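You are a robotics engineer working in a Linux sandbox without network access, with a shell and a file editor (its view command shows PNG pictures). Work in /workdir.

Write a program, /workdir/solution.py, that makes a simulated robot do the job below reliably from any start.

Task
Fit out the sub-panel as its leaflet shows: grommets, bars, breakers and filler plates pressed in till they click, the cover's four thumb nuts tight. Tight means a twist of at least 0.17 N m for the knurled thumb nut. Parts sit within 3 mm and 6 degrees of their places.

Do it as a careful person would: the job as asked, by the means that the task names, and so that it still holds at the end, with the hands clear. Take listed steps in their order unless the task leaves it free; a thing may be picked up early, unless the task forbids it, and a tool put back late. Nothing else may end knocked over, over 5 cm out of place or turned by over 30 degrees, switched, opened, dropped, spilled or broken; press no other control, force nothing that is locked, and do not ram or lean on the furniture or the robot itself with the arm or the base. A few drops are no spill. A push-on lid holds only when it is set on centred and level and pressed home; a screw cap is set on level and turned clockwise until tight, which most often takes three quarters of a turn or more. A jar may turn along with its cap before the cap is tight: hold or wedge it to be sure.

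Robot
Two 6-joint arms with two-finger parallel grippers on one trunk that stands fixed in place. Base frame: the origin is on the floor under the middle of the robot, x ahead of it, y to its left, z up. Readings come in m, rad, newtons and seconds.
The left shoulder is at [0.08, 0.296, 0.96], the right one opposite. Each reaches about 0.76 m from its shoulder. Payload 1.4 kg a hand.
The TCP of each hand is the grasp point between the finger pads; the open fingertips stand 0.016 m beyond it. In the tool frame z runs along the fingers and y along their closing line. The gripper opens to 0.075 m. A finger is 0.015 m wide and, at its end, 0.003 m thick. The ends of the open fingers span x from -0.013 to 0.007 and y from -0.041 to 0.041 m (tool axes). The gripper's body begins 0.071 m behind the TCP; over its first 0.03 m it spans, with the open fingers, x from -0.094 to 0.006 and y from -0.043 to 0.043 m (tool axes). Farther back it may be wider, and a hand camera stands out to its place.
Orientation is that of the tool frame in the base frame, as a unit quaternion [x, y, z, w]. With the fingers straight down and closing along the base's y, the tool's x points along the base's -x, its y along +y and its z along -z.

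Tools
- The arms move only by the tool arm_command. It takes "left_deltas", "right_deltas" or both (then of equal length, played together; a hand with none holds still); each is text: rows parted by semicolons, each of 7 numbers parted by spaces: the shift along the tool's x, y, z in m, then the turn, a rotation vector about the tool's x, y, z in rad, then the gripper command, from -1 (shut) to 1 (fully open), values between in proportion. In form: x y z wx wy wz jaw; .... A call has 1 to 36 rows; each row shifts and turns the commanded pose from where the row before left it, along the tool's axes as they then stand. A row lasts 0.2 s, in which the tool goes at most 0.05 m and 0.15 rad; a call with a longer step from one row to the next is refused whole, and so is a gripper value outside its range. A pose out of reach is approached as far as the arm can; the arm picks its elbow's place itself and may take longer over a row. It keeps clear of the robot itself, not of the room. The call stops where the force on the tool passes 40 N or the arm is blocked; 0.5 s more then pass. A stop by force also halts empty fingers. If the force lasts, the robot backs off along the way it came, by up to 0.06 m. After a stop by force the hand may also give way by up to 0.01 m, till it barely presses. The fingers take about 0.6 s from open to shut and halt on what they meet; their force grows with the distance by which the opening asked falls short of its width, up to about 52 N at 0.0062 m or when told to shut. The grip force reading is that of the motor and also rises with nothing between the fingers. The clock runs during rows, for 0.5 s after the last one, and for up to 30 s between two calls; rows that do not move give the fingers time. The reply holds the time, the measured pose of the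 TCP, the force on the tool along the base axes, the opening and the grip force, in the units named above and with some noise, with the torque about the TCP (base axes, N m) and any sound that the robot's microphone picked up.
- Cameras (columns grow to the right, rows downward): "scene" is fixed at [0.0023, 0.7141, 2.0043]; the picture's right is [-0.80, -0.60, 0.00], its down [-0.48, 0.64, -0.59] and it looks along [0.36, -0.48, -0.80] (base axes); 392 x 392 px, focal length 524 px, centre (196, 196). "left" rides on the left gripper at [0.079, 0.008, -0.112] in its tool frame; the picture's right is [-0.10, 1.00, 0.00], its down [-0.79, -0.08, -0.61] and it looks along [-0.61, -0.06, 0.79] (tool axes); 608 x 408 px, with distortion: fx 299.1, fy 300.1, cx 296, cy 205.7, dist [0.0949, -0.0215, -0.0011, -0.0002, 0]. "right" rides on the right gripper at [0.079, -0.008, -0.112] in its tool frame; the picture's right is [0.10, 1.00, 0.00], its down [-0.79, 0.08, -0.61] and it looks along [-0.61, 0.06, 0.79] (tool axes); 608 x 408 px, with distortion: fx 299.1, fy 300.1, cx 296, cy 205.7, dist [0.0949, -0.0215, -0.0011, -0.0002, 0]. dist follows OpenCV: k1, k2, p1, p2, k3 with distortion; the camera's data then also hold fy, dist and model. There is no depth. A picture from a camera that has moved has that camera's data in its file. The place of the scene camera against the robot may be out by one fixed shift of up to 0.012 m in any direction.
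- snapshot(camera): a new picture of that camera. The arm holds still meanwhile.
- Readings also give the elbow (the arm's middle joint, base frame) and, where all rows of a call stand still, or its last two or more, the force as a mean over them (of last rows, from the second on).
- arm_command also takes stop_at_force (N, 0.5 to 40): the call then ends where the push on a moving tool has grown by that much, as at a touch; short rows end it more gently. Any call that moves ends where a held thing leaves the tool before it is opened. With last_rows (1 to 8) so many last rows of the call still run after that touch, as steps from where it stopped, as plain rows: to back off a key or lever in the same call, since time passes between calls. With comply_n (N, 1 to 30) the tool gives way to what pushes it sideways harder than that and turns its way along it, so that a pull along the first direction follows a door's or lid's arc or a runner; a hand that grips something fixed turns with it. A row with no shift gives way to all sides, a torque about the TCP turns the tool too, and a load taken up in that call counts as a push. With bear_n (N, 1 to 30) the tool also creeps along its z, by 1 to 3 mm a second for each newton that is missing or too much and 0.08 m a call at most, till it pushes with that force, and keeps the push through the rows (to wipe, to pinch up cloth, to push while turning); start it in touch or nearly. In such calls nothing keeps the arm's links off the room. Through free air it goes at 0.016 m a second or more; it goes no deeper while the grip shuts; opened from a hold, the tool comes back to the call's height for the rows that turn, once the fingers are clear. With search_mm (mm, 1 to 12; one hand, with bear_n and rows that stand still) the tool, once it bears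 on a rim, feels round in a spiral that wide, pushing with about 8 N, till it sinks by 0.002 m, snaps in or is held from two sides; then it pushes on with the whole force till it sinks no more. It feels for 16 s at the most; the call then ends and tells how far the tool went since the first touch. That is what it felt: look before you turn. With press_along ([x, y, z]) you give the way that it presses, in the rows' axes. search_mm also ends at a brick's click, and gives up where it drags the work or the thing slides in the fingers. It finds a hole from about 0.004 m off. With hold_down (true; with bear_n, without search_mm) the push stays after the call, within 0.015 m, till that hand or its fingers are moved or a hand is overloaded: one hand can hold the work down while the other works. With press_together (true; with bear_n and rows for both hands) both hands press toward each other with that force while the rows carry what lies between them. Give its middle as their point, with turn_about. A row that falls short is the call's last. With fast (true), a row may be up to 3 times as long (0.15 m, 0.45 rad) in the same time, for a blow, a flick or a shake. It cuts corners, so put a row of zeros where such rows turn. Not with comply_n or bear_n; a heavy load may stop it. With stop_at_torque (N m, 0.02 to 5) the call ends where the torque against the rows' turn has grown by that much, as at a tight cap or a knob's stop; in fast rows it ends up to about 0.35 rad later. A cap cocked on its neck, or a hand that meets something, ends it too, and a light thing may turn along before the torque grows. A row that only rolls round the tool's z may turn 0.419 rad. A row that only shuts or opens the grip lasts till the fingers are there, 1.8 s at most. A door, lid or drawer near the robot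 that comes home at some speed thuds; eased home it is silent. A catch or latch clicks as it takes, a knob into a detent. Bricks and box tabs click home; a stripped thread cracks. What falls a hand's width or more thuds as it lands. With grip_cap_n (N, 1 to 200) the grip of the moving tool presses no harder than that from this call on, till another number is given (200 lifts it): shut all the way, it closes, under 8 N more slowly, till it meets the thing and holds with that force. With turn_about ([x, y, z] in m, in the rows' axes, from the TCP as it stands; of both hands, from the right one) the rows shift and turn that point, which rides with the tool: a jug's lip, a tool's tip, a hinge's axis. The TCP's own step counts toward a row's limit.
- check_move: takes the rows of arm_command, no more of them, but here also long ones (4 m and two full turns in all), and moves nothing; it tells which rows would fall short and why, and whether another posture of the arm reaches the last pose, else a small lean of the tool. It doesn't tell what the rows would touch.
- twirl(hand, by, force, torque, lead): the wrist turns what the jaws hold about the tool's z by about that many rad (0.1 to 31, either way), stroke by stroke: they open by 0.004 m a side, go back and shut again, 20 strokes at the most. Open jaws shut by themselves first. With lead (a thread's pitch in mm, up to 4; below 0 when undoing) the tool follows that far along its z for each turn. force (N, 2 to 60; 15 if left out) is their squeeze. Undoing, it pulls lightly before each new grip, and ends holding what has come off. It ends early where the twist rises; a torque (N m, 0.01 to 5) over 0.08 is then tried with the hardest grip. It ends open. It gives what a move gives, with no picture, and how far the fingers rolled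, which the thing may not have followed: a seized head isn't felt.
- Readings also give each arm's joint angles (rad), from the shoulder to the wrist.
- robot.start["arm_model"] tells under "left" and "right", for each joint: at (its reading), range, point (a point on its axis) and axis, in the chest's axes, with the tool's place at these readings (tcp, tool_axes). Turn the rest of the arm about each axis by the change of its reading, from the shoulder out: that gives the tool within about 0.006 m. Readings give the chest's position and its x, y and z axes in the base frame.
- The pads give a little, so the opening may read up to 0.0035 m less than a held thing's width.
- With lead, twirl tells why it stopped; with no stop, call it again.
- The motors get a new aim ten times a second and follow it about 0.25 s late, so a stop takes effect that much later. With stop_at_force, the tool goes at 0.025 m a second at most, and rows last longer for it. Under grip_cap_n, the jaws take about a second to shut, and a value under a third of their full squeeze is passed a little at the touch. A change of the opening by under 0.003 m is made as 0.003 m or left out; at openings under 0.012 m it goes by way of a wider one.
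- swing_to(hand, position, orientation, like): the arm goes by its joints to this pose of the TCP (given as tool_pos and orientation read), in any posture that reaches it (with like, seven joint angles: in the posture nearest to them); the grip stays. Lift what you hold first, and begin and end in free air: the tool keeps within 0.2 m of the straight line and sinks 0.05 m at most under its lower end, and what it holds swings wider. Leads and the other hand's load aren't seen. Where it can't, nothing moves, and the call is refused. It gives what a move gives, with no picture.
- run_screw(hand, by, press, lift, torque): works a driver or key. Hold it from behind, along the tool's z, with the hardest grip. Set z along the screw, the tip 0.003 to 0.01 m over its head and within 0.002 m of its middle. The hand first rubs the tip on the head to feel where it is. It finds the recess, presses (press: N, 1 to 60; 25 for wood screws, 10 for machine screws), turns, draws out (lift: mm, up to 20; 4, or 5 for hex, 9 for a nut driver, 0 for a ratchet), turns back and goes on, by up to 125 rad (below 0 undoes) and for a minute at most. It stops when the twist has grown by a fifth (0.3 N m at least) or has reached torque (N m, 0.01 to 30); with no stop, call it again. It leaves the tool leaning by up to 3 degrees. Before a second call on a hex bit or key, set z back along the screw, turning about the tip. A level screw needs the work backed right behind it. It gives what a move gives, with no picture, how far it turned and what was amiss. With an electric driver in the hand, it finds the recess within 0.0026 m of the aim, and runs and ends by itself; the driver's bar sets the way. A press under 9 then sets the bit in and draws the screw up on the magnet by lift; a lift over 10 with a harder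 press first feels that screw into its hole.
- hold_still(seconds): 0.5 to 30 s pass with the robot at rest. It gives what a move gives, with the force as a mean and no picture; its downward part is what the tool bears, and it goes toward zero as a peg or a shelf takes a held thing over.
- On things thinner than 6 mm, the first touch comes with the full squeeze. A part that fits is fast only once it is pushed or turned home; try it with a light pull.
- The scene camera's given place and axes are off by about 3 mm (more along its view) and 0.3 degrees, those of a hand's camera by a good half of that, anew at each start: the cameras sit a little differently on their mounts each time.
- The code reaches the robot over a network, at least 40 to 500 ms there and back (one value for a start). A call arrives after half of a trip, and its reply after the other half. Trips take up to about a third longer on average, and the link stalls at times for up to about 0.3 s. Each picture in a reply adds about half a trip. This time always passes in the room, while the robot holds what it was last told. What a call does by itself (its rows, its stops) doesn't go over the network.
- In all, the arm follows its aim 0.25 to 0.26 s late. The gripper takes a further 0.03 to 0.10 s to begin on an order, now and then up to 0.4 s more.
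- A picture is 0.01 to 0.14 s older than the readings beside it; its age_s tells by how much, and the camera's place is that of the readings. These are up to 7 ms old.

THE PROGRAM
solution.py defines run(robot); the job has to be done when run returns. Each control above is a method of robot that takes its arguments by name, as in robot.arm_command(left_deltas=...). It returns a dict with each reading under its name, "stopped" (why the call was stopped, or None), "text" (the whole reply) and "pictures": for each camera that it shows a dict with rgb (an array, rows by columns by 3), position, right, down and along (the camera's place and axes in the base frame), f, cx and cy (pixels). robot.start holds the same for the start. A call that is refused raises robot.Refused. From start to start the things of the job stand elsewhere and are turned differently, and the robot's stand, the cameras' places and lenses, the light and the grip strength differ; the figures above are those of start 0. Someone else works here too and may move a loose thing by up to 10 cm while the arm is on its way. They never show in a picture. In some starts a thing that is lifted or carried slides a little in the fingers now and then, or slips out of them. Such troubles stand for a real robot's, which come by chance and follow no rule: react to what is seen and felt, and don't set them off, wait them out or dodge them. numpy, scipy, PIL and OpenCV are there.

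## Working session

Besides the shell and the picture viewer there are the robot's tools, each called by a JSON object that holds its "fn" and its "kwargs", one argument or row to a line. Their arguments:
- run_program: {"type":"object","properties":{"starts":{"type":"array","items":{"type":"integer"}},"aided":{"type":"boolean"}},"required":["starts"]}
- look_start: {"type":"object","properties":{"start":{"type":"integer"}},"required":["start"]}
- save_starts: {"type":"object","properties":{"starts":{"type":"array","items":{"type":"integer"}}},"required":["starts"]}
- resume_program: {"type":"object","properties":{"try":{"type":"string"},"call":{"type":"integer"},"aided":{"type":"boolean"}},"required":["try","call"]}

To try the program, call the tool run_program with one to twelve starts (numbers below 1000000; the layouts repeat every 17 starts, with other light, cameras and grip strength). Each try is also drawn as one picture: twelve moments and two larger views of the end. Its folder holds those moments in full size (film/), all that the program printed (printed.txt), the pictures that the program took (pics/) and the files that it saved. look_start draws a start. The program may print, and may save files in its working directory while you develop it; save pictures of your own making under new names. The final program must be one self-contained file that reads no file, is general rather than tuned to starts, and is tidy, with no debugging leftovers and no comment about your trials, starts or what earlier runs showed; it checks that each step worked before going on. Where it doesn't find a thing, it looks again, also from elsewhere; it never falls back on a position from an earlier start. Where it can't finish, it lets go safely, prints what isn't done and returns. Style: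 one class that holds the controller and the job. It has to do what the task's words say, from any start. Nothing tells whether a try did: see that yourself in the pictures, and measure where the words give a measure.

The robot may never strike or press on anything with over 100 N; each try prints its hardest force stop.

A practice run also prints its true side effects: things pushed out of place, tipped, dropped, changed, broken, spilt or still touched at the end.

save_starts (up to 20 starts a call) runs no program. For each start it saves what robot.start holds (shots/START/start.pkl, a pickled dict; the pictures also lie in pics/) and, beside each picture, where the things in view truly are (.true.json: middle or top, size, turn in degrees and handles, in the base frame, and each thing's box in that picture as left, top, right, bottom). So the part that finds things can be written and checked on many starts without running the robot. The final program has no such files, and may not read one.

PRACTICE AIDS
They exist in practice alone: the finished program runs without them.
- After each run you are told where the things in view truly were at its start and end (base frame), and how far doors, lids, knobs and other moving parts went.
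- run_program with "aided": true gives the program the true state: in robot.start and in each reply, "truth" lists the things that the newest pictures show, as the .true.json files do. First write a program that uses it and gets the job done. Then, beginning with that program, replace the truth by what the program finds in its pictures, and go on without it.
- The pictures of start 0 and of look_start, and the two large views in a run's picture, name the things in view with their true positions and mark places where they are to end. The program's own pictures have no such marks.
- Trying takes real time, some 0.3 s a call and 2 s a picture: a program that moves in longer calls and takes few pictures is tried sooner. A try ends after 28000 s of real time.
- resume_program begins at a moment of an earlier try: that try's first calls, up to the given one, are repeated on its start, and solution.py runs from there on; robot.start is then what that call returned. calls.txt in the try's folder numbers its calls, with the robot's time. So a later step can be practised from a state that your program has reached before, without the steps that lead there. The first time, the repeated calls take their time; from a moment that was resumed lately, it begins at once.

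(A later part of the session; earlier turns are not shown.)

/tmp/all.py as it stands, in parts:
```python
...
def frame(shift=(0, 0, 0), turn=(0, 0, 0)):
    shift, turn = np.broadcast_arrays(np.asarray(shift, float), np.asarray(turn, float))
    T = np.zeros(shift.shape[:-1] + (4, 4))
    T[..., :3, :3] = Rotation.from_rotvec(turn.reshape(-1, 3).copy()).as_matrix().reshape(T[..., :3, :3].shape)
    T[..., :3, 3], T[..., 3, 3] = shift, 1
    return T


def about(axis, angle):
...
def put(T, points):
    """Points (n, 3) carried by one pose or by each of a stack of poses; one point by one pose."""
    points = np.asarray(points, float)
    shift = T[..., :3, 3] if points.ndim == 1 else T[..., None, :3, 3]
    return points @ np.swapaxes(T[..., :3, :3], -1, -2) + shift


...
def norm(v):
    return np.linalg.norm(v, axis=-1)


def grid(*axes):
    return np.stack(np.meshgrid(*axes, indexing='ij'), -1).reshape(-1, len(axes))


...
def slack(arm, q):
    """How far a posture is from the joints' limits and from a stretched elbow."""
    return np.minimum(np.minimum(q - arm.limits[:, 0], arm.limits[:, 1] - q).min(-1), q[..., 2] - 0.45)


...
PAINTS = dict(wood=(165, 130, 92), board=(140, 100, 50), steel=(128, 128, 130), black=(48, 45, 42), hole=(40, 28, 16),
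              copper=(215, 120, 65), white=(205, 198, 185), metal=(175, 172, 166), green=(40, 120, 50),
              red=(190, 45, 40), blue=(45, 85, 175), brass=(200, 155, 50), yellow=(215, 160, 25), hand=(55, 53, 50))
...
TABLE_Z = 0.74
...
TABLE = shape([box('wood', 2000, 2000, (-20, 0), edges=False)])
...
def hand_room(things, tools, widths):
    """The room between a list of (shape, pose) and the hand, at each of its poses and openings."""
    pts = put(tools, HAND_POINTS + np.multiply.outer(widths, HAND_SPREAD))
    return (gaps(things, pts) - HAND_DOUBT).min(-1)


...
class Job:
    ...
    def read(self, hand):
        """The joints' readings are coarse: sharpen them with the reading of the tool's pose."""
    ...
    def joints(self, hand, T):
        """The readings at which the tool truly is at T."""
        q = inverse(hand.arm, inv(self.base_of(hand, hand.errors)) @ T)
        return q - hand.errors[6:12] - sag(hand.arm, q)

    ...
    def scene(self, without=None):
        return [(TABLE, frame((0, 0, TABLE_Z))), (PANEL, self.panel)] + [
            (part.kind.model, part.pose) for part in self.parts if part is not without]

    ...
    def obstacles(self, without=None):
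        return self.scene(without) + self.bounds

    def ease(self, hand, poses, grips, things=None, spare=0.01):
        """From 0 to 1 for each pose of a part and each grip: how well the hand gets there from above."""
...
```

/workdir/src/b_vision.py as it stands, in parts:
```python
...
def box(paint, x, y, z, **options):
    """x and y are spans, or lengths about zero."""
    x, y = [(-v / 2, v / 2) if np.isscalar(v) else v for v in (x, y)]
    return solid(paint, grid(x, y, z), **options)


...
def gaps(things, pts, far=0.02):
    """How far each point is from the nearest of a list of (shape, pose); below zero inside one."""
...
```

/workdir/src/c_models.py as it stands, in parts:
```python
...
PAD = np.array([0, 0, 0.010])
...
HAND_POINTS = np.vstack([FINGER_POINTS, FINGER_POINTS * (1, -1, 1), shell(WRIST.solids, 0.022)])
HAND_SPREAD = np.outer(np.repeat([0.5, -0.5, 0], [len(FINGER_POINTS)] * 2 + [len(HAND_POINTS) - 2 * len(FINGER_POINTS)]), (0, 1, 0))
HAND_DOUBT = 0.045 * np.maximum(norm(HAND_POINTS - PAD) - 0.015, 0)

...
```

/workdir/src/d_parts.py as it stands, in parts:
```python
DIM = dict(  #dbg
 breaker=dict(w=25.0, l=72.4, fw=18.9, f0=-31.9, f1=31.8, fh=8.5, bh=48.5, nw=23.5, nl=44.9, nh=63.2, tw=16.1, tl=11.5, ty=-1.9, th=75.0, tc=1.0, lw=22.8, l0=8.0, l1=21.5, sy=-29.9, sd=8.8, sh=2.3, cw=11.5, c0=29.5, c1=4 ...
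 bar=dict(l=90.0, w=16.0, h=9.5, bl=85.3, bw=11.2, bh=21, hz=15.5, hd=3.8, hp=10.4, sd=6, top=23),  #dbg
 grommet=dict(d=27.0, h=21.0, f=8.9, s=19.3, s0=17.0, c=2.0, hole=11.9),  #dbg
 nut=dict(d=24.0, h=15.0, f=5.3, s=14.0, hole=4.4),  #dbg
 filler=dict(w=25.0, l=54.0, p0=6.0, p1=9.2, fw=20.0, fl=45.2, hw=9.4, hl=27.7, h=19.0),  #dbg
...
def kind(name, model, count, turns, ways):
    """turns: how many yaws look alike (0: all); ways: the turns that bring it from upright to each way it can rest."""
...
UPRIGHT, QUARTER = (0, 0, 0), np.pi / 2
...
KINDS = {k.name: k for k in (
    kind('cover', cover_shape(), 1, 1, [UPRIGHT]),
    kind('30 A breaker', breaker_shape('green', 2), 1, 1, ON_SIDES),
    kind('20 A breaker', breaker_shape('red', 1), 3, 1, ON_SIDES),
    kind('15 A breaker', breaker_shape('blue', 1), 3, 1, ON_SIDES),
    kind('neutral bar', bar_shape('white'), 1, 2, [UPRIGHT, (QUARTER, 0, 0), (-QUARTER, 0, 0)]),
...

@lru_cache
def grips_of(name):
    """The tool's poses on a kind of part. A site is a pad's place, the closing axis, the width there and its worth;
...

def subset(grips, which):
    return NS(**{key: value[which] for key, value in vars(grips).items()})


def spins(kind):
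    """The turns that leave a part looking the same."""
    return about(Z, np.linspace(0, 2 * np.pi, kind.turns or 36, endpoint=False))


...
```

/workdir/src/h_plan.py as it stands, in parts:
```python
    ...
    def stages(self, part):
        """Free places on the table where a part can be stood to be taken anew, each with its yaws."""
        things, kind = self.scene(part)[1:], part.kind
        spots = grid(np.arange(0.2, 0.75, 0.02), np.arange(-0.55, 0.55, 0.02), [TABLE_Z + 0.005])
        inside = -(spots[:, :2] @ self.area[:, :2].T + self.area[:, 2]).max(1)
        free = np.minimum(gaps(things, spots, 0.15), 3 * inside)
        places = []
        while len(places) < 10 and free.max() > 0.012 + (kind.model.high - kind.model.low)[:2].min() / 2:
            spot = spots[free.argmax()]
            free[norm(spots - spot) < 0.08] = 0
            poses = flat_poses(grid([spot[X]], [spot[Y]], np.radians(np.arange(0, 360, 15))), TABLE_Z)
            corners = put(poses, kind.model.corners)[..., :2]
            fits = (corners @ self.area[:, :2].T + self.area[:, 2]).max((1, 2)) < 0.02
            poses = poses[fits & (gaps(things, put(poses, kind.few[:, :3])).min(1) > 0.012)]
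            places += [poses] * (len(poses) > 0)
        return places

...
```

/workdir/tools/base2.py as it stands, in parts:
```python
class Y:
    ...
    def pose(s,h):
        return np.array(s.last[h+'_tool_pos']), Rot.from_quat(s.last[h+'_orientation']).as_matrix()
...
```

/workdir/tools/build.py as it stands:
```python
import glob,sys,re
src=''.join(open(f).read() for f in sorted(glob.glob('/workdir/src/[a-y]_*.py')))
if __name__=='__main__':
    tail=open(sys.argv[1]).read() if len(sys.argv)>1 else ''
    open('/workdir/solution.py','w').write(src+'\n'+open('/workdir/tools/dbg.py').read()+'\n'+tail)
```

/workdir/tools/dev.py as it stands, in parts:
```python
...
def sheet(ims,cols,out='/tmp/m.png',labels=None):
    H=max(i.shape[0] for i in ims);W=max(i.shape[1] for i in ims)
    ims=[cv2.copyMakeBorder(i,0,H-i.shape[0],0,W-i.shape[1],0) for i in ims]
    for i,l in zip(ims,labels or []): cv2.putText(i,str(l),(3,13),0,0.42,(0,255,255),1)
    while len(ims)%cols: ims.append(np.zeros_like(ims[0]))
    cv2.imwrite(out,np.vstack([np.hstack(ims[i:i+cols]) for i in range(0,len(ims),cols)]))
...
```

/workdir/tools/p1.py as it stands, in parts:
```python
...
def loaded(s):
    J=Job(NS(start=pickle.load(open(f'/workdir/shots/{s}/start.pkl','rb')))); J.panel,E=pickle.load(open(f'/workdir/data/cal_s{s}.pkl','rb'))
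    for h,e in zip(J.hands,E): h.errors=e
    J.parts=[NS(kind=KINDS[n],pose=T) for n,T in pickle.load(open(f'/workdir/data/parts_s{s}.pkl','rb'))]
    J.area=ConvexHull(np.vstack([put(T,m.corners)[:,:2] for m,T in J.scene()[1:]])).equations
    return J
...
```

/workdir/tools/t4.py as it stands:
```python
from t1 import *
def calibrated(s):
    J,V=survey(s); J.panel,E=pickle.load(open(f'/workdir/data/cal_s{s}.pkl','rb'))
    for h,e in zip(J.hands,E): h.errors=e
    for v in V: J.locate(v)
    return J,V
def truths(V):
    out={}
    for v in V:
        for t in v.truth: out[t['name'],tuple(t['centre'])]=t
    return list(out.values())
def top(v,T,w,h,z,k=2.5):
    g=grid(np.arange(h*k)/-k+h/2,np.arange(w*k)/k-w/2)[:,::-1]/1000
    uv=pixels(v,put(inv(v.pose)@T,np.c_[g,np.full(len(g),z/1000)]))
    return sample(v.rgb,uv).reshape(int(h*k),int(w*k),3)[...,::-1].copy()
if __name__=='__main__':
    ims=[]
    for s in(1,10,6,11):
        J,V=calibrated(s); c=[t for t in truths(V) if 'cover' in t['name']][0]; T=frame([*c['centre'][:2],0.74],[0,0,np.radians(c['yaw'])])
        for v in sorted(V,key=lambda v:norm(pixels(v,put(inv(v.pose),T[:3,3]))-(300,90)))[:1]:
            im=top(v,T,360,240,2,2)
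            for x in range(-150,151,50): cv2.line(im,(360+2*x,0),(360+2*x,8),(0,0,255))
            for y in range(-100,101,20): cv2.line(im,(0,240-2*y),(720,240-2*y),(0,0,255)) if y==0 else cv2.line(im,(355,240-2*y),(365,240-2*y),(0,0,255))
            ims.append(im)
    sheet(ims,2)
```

```bash
cd /workdir/tools; cat >> dev.py <<'EOF'
def topmap(J,hi=(),k=420):
    im=np.full((int(0.62*k),int(1.3*k),3),(150,180,200),np.uint8); px=lambda P:np.c_[(0.62-P[:,1])*k,(0.8-P[:,0])*k]
    for m,T in J.scene()[1:]:
        for s in sorted(m.solids,key=lambda s:put(T,s.pts)[:,2].max()):
            cv2.fillConvexPoly(im,cv2.convexHull((px(put(T,s.pts))*8).astype(np.int32)),list(PAINTS.values())[s.paint][::-1],cv2.LINE_AA,3)
    for P in hi: cv2.circle(im,tuple(px(P[None])[0].astype(int)),5,(255,0,255),-1)
    for h in J.hands: cv2.circle(im,tuple(px(np.array([[0.06,0.3*h.side]]))[0].astype(int)),int(0.67*k),(0,0,0),1)
    return im
EOF
cat > /tmp/a.py <<'EOF'
import sys; sys.path.insert(0,'/workdir/tools')
from p1 import *
ims=[]
for s in (1,7,13,10,9,4):
    J=loaded(s); hi=[]
    for p in J.parts:
        J2=NS(**vars(J)); keep=J.parts; J.parts=[p]; g=grips_of(p.kind.name); h=J.hands[0]
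        e=max(J.ease(h,p.pose@spins(p.kind),g,J.obstacles(p)).max() for h in J.hands); J.parts=keep
        if e<0.2:
            tools=p.pose@g.tool; sl=slack(h.arm,J.joints(h,tools)); room=hand_room([(TABLE,frame((0,0,TABLE_Z-.003)))],tools,g.width+.01); c=put(p.pose,p.kind.middle)
            print(s,p.kind.name,c.round(3),'r %.3f'%norm(c[:2]-(0.06,0.3)),'ease %.2f'%e,'best slack %.2f'%sl[room>0.002].max()); hi.append(c)
    ims.append(topmap(J,hi))
sheet(ims,2)
EOF
python3 /tmp/a.py
```

```text
1 15 A breaker [0.568 0.13  0.752] r 0.536 ease 0.00 best slack 0.88
1 20 A breaker [0.639 0.299 0.752] r 0.579 ease 0.00 best slack -0.22
1 15 A breaker [0.677 0.207 0.752] r 0.624 ease 0.00 best slack -0.09
1 20 A breaker [0.709 0.133 0.752] r 0.670 ease 0.00 best slack -0.22
7 20 A breaker [0.608 0.147 0.752] r 0.570 ease 0.00 best slack 1.07
13 20 A breaker [0.601 0.15  0.752] r 0.561 ease 0.00 best slack -0.22
10 15 A breaker [0.475 0.193 0.752] r 0.429 ease 0.00 best slack 0.72
9 15 A breaker [0.644 0.308 0.752] r 0.584 ease 0.00 best slack -0.22
```

View /tmp/m.png

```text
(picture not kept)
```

```bash
cd /workdir; python3 - <<'EOF'
import re
p='/workdir/src/d_parts.py'; s=open(p).read()
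a=s.index('@lru_cache\ndef grips_of'); b=s.index('def subset(')
s=s[:a]+'''def sites_of(name):
    """Boxes whose faces the pads can take, each with its closing axis. A part is seated only by the first."""
    g = NS(**DIM[{'plate': 'filler'}.get(name.split()[-1], name.split()[-1])])
    if name.endswith('breaker'):
        more = g.extra * name.startswith('30')
        toggle = g.tw + more, (g.ty - g.tl / 2, g.ty + g.tl / 2), (g.nh, g.th)
        return [(X, *toggle), (Y, *toggle), (Y, g.nw + more, g.nl, (g.bh, g.nh)), (X, g.w + more, g.l, (g.fh, g.bh)),
                (Z, g.fw + more, (23, 33), (0, g.bh)), (Z, g.fw + more, (-33, -23), (0, g.bh + g.sh)),
                (Z, g.fw + more, (6, 22), (0, g.nh)), (Z, g.fw + more, (-22, -9), (0, g.nh))]
    if name.endswith('bar'):
        return [(Y, span, g.bw, (g.h, g.bh)) for span in (14, (20, 40))] + [(Z, span, g.bw, (0, g.top)) for span in (16, (22, 42))]
    if name == 'cover':
        return [(Y, span, (g.h0, g.h1), (g.t, g.h)) for span in (18, (14, 33), (-33, -14))]
    if name == 'filler plate':
        return [(X, g.hw, 14, (g.p1, g.h))]
    return [(Y, 4, g.d, (max(g.f, g.h - 12), g.h))]


@lru_cache
def grips_of(name):
    """For each site and each way to come at it, the tool's pose on the part that gives the pads the best hold."""
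    kind, rows = KINDS[name], []
    part = [(kind.model, np.eye(4))]
    for i, (axis, *spans) in enumerate(sites_of(name)):
        site = box('hand', *spans, edges=False)
        middle, half = (site.low + site.high) / 2, (site.high - site.low) / 2
        width, plane = 2 * half[axis], np.arange(3) != axis
        shifts = grid(*[np.linspace(-1, 1, 9) * (half[k] + 0.003) if k != axis else [0] for k in range(3)])
        closing = {X: about(Z, QUARTER), Y: np.eye(4), Z: about(X, QUARTER)}[axis]
        for angle, flip in grid(np.radians(np.arange(0, 360, 12 if i else 6)), (0, np.pi) if kind.turns == 1 or i else (0,)):
            tools = frame(middle + shifts) @ closing @ about(Y, angle) @ about(Z, flip) @ frame(-PAD)
            pads, way = put(tools, PAD_POINTS) - middle, tools[0, :3, Z]
            touch = (np.abs(pads) < half + 3e-4)[..., plane].all(-1)
            hold = np.sqrt(np.minimum(touch.sum(1) / (60 if kind.turns else 10), 1)) - 12 * norm(shifts)
            low, high = (kind.model.low, kind.model.high) if i else (site.low, site.high)
            beyond = np.maximum((pads + middle - high) * (way > 0.4), (low - pads - middle) * (way < -0.4)) + 0.002 * (np.abs(way) > 0.4)
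            hold[(beyond[..., plane if i else Z] > 0).reshape(len(tools), -1).any(1)] = 0
            able = np.flatnonzero(hold > 0.3)
            able = able[gaps(part, put(tools[able], FINGER_TIPS + (width + 0.004) * TIPS_SPREAD)).min(-1) > 0.0013]
            if len(able):
                k = able[hold[able].argmax()]
                if gaps(part, put(tools[k], HAND_POINTS + (width + 0.01) * HAND_SPREAD)).min() > 0.0013:
                    rows.append((tools[k], width, min(1, hold[k] + 0.15), i == 0 and way[Z] < -0.45))
    return NS(**dict(zip(('tool', 'width', 'worth', 'seats'), map(np.array, zip(*rows)))))


'''+s[b:]
open(p,'w').write(s)
p='/workdir/src/c_models.py'; s=open(p).read()
s=s.replace("HAND_DOUBT =","""FINGER_TIPS, TIPS_SPREAD = (a[HAND_POINTS[:, Z] > -0.015] for a in (HAND_POINTS, HAND_SPREAD))
PAD_POINTS = np.array([(x, 0, z) for z in np.arange(15, -15, -1.5) for x in np.arange(6.6, -5.8 + (z - 15) * 0.73, -1.5)]) / 1000
HAND_DOUBT =""")
open(p,'w').write(s)
p='/workdir/src/b_vision.py'; s=open(p).read()
s=s.replace('''    """x and y are spans, or lengths about zero."""''','''    """x and y are spans, or lengths about zero."""''')
open(p,'w').write(s)
p='/workdir/src/h_plan.py'; s=open(p).read()
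s=s.replace("""        places = []
        while len(places) < 10 and free.max() > 0.012 + (kind.model.high - kind.model.low)[:2].min() / 2:
            spot = spots[free.argmax()]
            free[norm(spots - spot) < 0.08] = 0""","""        free -= 0.012 + (kind.model.high - kind.model.low)[:2].min() / 2
        free, places = free.clip(0, 0.04) / (0.2 + norm(spots[:, :2] - (0.35, 0))), []
        while len(places) < 12 and free.any():
            spot = spots[free.argmax()]
            free[norm(spots - spot) < 0.08] = 0""").replace("3 * inside)","3 * inside + 0.02)")
open(p,'w').write(s)
EOF
cd tools; export OMP_NUM_THREADS=1 OPENBLAS_NUM_THREADS=1; (timeout 570 python3 -u p1.py '[6,4,0,7,8,9,10,11]' > /tmp/o1 2>&1 &  timeout 570 python3 -u p1.py '[1,13,16,2,15,12,14,5]' > /tmp/o2 2>&1; wait); head -1 /tmp/o1; tail -qn +2 /tmp/o1 /tmp/o2 | sed 's/[a-z0-9]*://g'
```

```text
cover 4 0 0.6; 30 A breaker 13 0 1.1; 20 A breaker 13 0 1.1; 15 A breaker 13 0 1.1; neutral bar 6 0 0.5; ground bar 6 0 0.5; filler plate 5 0 0.1; grommet 14 0 0.2; thumb nut 14 0 0.2; 
6 0s FAIL(0.00) FAIL(0.00) FAIL(0.00) FAIL(0.00) FAIL(0.00) FAIL(0.00) FAIL(0.00) FAIL(0.00) FAIL(0.00) FAIL(0.00) FAIL(0.00) FAIL(0.00) FAIL(0.00) FAIL(0.00) FAIL(0.00) FAIL(0.00) FAIL(0.00) FAIL(0.00) FAIL(0.00)
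4 0s FAIL(0.00) FAIL(0.00) FAIL(0.00) FAIL(0.00) FAIL(0.00) FAIL(0.00) FAIL(0.00) FAIL(0.00) FAIL(0.00) FAIL(0.00) FAIL(0.00) FAIL(0.00) FAIL(0.00) FAIL(0.00) FAIL(0.00) FAIL(0.00) FAIL(0.00) FAIL(0.00) FAIL(0.00)
0 0s FAIL(0.00) FAIL(0.00) -- FAIL(0.00) -- FAIL(0.00) FAIL(0.00) FAIL(0.00) FAIL(0.00) FAIL(0.00) FAIL(0.00) FAIL(0.00) FAIL(0.00) FAIL(0.00) FAIL(0.00) FAIL(0.00) FAIL(0.00) FAIL(0.00) FAIL(0.00)
7 0s FAIL(0.00) FAIL(0.00) FAIL(0.00) FAIL(0.00) FAIL(0.00) FAIL(0.00) FAIL(0.00) FAIL(0.00) FAIL(0.00) FAIL(0.00) FAIL(0.00) FAIL(0.00) FAIL(0.00) FAIL(0.00) FAIL(0.00) FAIL(0.00) FAIL(0.00) FAIL(0.00) FAIL(0.00)
8 0s FAIL(0.00) FAIL(0.00) FAIL(0.00) FAIL(0.00) FAIL(0.00) FAIL(0.00) FAIL(0.00) FAIL(0.00) FAIL(0.00) FAIL(0.00) FAIL(0.00) FAIL(0.00) FAIL(0.00) FAIL(0.00) FAIL(0.00) FAIL(0.00) FAIL(0.00) FAIL(0.00) FAIL(0.00)
9 0s FAIL(0.00) FAIL(0.00) -- FAIL(0.00) FAIL(0.00) FAIL(0.00) FAIL(0.00) FAIL(0.00) FAIL(0.00) FAIL(0.00) FAIL(0.00) FAIL(0.00) FAIL(0.00) FAIL(0.00) FAIL(0.00) FAIL(0.00) FAIL(0.00) FAIL(0.00) FAIL(0.00)
10 0s FAIL(0.00) FAIL(0.00) FAIL(0.00) FAIL(0.00) FAIL(0.00) FAIL(0.00) FAIL(0.00) FAIL(0.00) FAIL(0.00) FAIL(0.00) FAIL(0.00) FAIL(0.00) FAIL(0.00) FAIL(0.00) FAIL(0.00) FAIL(0.00) FAIL(0.00) FAIL(0.00) FAIL(0.00)
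11 0s FAIL(0.00) FAIL(0.00) FAIL(0.00) FAIL(0.00) FAIL(0.00) FAIL(0.00) FAIL(0.00) FAIL(0.00) FAIL(0.00) FAIL(0.00) FAIL(0.00) FAIL(0.00) FAIL(0.00) FAIL(0.00) FAIL(0.00) FAIL(0.00) FAIL(0.00) FAIL(0.00) FAIL(0.00)
1 0s FAIL(0.00) FAIL(0.00) -- FAIL(0.00) FAIL(0.00) FAIL(0.00) FAIL(0.00) FAIL(0.00) FAIL(0.00) FAIL(0.00) FAIL(0.00) FAIL(0.00) FAIL(0.00) FAIL(0.00) FAIL(0.00) FAIL(0.00) FAIL(0.00) FAIL(0.00) FAIL(0.00)
13 0s FAIL(0.00) FAIL(0.00) FAIL(0.00) FAIL(0.00) FAIL(0.00) FAIL(0.00) FAIL(0.00) FAIL(0.00) FAIL(0.00) FAIL(0.00) FAIL(0.00) FAIL(0.00) FAIL(0.00) FAIL(0.00) FAIL(0.00) FAIL(0.00) FAIL(0.00) FAIL(0.00) FAIL(0.00)
16 0s FAIL(0.00) FAIL(0.00) FAIL(0.00) FAIL(0.00) FAIL(0.00) FAIL(0.00) FAIL(0.00) FAIL(0.00) FAIL(0.00) FAIL(0.00) FAIL(0.00) FAIL(0.00) FAIL(0.00) FAIL(0.00) FAIL(0.00) FAIL(0.00) FAIL(0.00) FAIL(0.00) FAIL(0.00)
2 0s FAIL(0.00) FAIL(0.00) FAIL(0.00) FAIL(0.00) FAIL(0.00) FAIL(0.00) FAIL(0.00) FAIL(0.00) -- FAIL(0.00) FAIL(0.00) FAIL(0.00) FAIL(0.00) FAIL(0.00) FAIL(0.00) FAIL(0.00) -- FAIL(0.00) FAIL(0.00)
15 0s FAIL(0.00) FAIL(0.00) -- FAIL(0.00) FAIL(0.00) FAIL(0.00) FAIL(0.00) FAIL(0.00) FAIL(0.00) FAIL(0.00) FAIL(0.00) FAIL(0.00) FAIL(0.00) FAIL(0.00) FAIL(0.00) FAIL(0.00) FAIL(0.00) FAIL(0.00) FAIL(0.00)
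12 0s FAIL(0.00) -- -- FAIL(0.00) FAIL(0.00) FAIL(0.00) FAIL(0.00) FAIL(0.00) FAIL(0.00) FAIL(0.00) FAIL(0.00) FAIL(0.00) FAIL(0.00) FAIL(0.00) FAIL(0.00) FAIL(0.00) FAIL(0.00) FAIL(0.00) --
14 0s FAIL(0.00) FAIL(0.00) FAIL(0.00) FAIL(0.00) -- FAIL(0.00) FAIL(0.00) -- -- FAIL(0.00) -- -- FAIL(0.00) FAIL(0.00) FAIL(0.00) FAIL(0.00) FAIL(0.00) FAIL(0.00) FAIL(0.00)
5 0s FAIL(0.00) FAIL(0.00) FAIL(0.00) -- -- FAIL(0.00) FAIL(0.00) FAIL(0.00) FAIL(0.00) FAIL(0.00) FAIL(0.00) FAIL(0.00) -- FAIL(0.00) FAIL(0.00) FAIL(0.00) FAIL(0.00) FAIL(0.00) --
```

```bash
cd /workdir; python3 - <<'EOF'
p='/workdir/src/d_parts.py'; s=open(p).read()
a=s.index('            beyond = np.maximum('); b=s.index('            able = np.flatnonzero(hold > 0.3)')
s=s[:a]+'''            beyond = (pads + middle > high - 0.0015) & (way > 0.4) | (pads + middle < low + 0.0015) & (way < -0.4)
            hold[beyond[..., plane if i else [Z]].any((1, 2))] = 0
'''+s[b:]
open(p,'w').write(s)
EOF
cd tools; export OMP_NUM_THREADS=1 OPENBLAS_NUM_THREADS=1; (timeout 570 python3 -u p1.py '[4,0,7,9,10]' > /tmp/o1 2>&1 &  timeout 570 python3 -u p1.py '[1,13,16,5]' > /tmp/o2 2>&1; wait); head -1 /tmp/o1; tail -qn +2 /tmp/o1 /tmp/o2 | sed 's/[a-z0-9]*://g'
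```

```text
cover 70 30 1.1; 30 A breaker 341 42 2.9; 20 A breaker 359 42 2.2; 15 A breaker 359 42 2.3; neutral bar 178 21 1.3; ground bar 178 21 1.3; filler plate 27 21 0.2; grommet 58 21 0.3; thumb nut 58 21 0.2; 
4 11s l0a77 r0a68 l1a42 l1n36 l1n57 l1n21 l0a61 l0a78 l1a28 l1n32 l1n31 l1n31 r0a88 l0a98 r0a88 r0a99 l0a84 l1a29 l1a40
0 9s r0a45 r0a65 -- l1n55 -- l0a74 l0a51 l1n47 l1n28 r0a55 l1n18 l2n03 FAIL(1.00) l0a97 r0a84 r0a95 l0a74 r0a42 l1a36
7 15s l0a77 r0a84 r0a82 l0a97 l1n54 l1n45 l1n38 l2n04 FAIL(0.00) l0a58 l1n39 l1n36 r0a97 l0a99 r0a92 r0a99 l0a86 l1a30 l1a30
9 16s l0a77 l0a51 -- l1n57 l1n52 l1a33 l0a61 l1n37 l2n10 l0a60 l1a20 l2n08 r0a92 l0a99 r0a88 r0a99 l0a84 r0a60 l1a40
10 12s l0a82 r0a84 r0a84 l1n50 l1a40 l1n40 l1n38 l1n52 l1n38 l0a64 l1n39 l1n29 r2n32 l0a99 r0a95 r0a99 l0a92 l0a39 l1a34
1 14s FAIL(1.00) r0a51 -- l1n52 l1n51 l1n42 l1n33 l1n25 FAIL(0.00) l1n34 l2n07 FAIL(0.90) r0a80 l0a95 r0a80 r0a98 l0a74 r0a58 l1a35
13 10s r0a82 r0a84 l1a42 l1n27 l1n57 l1n39 l1n39 l1n53 FAIL(0.00) l0a61 l1n29 l1n28 r0a97 l0a99 r0a95 r0a99 l0a88 l1a31 l1a47
16 14s l0a82 l0a84 l0a84 l1n57 l1n54 l1n31 l0a67 l1n45 l1n29 l1n39 l1n39 l1n29 r2n32 l0a99 r0a96 r0a99 l0a98 l0a58 l0a48
5 12s r0a77 r0a84 r0a52 -- -- l1n49 l1n38 l1n30 l2n10 l1n38 l1n36 l1n34 -- l0a97 r0a92 r0a99 r0a42 r0a60 --
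```

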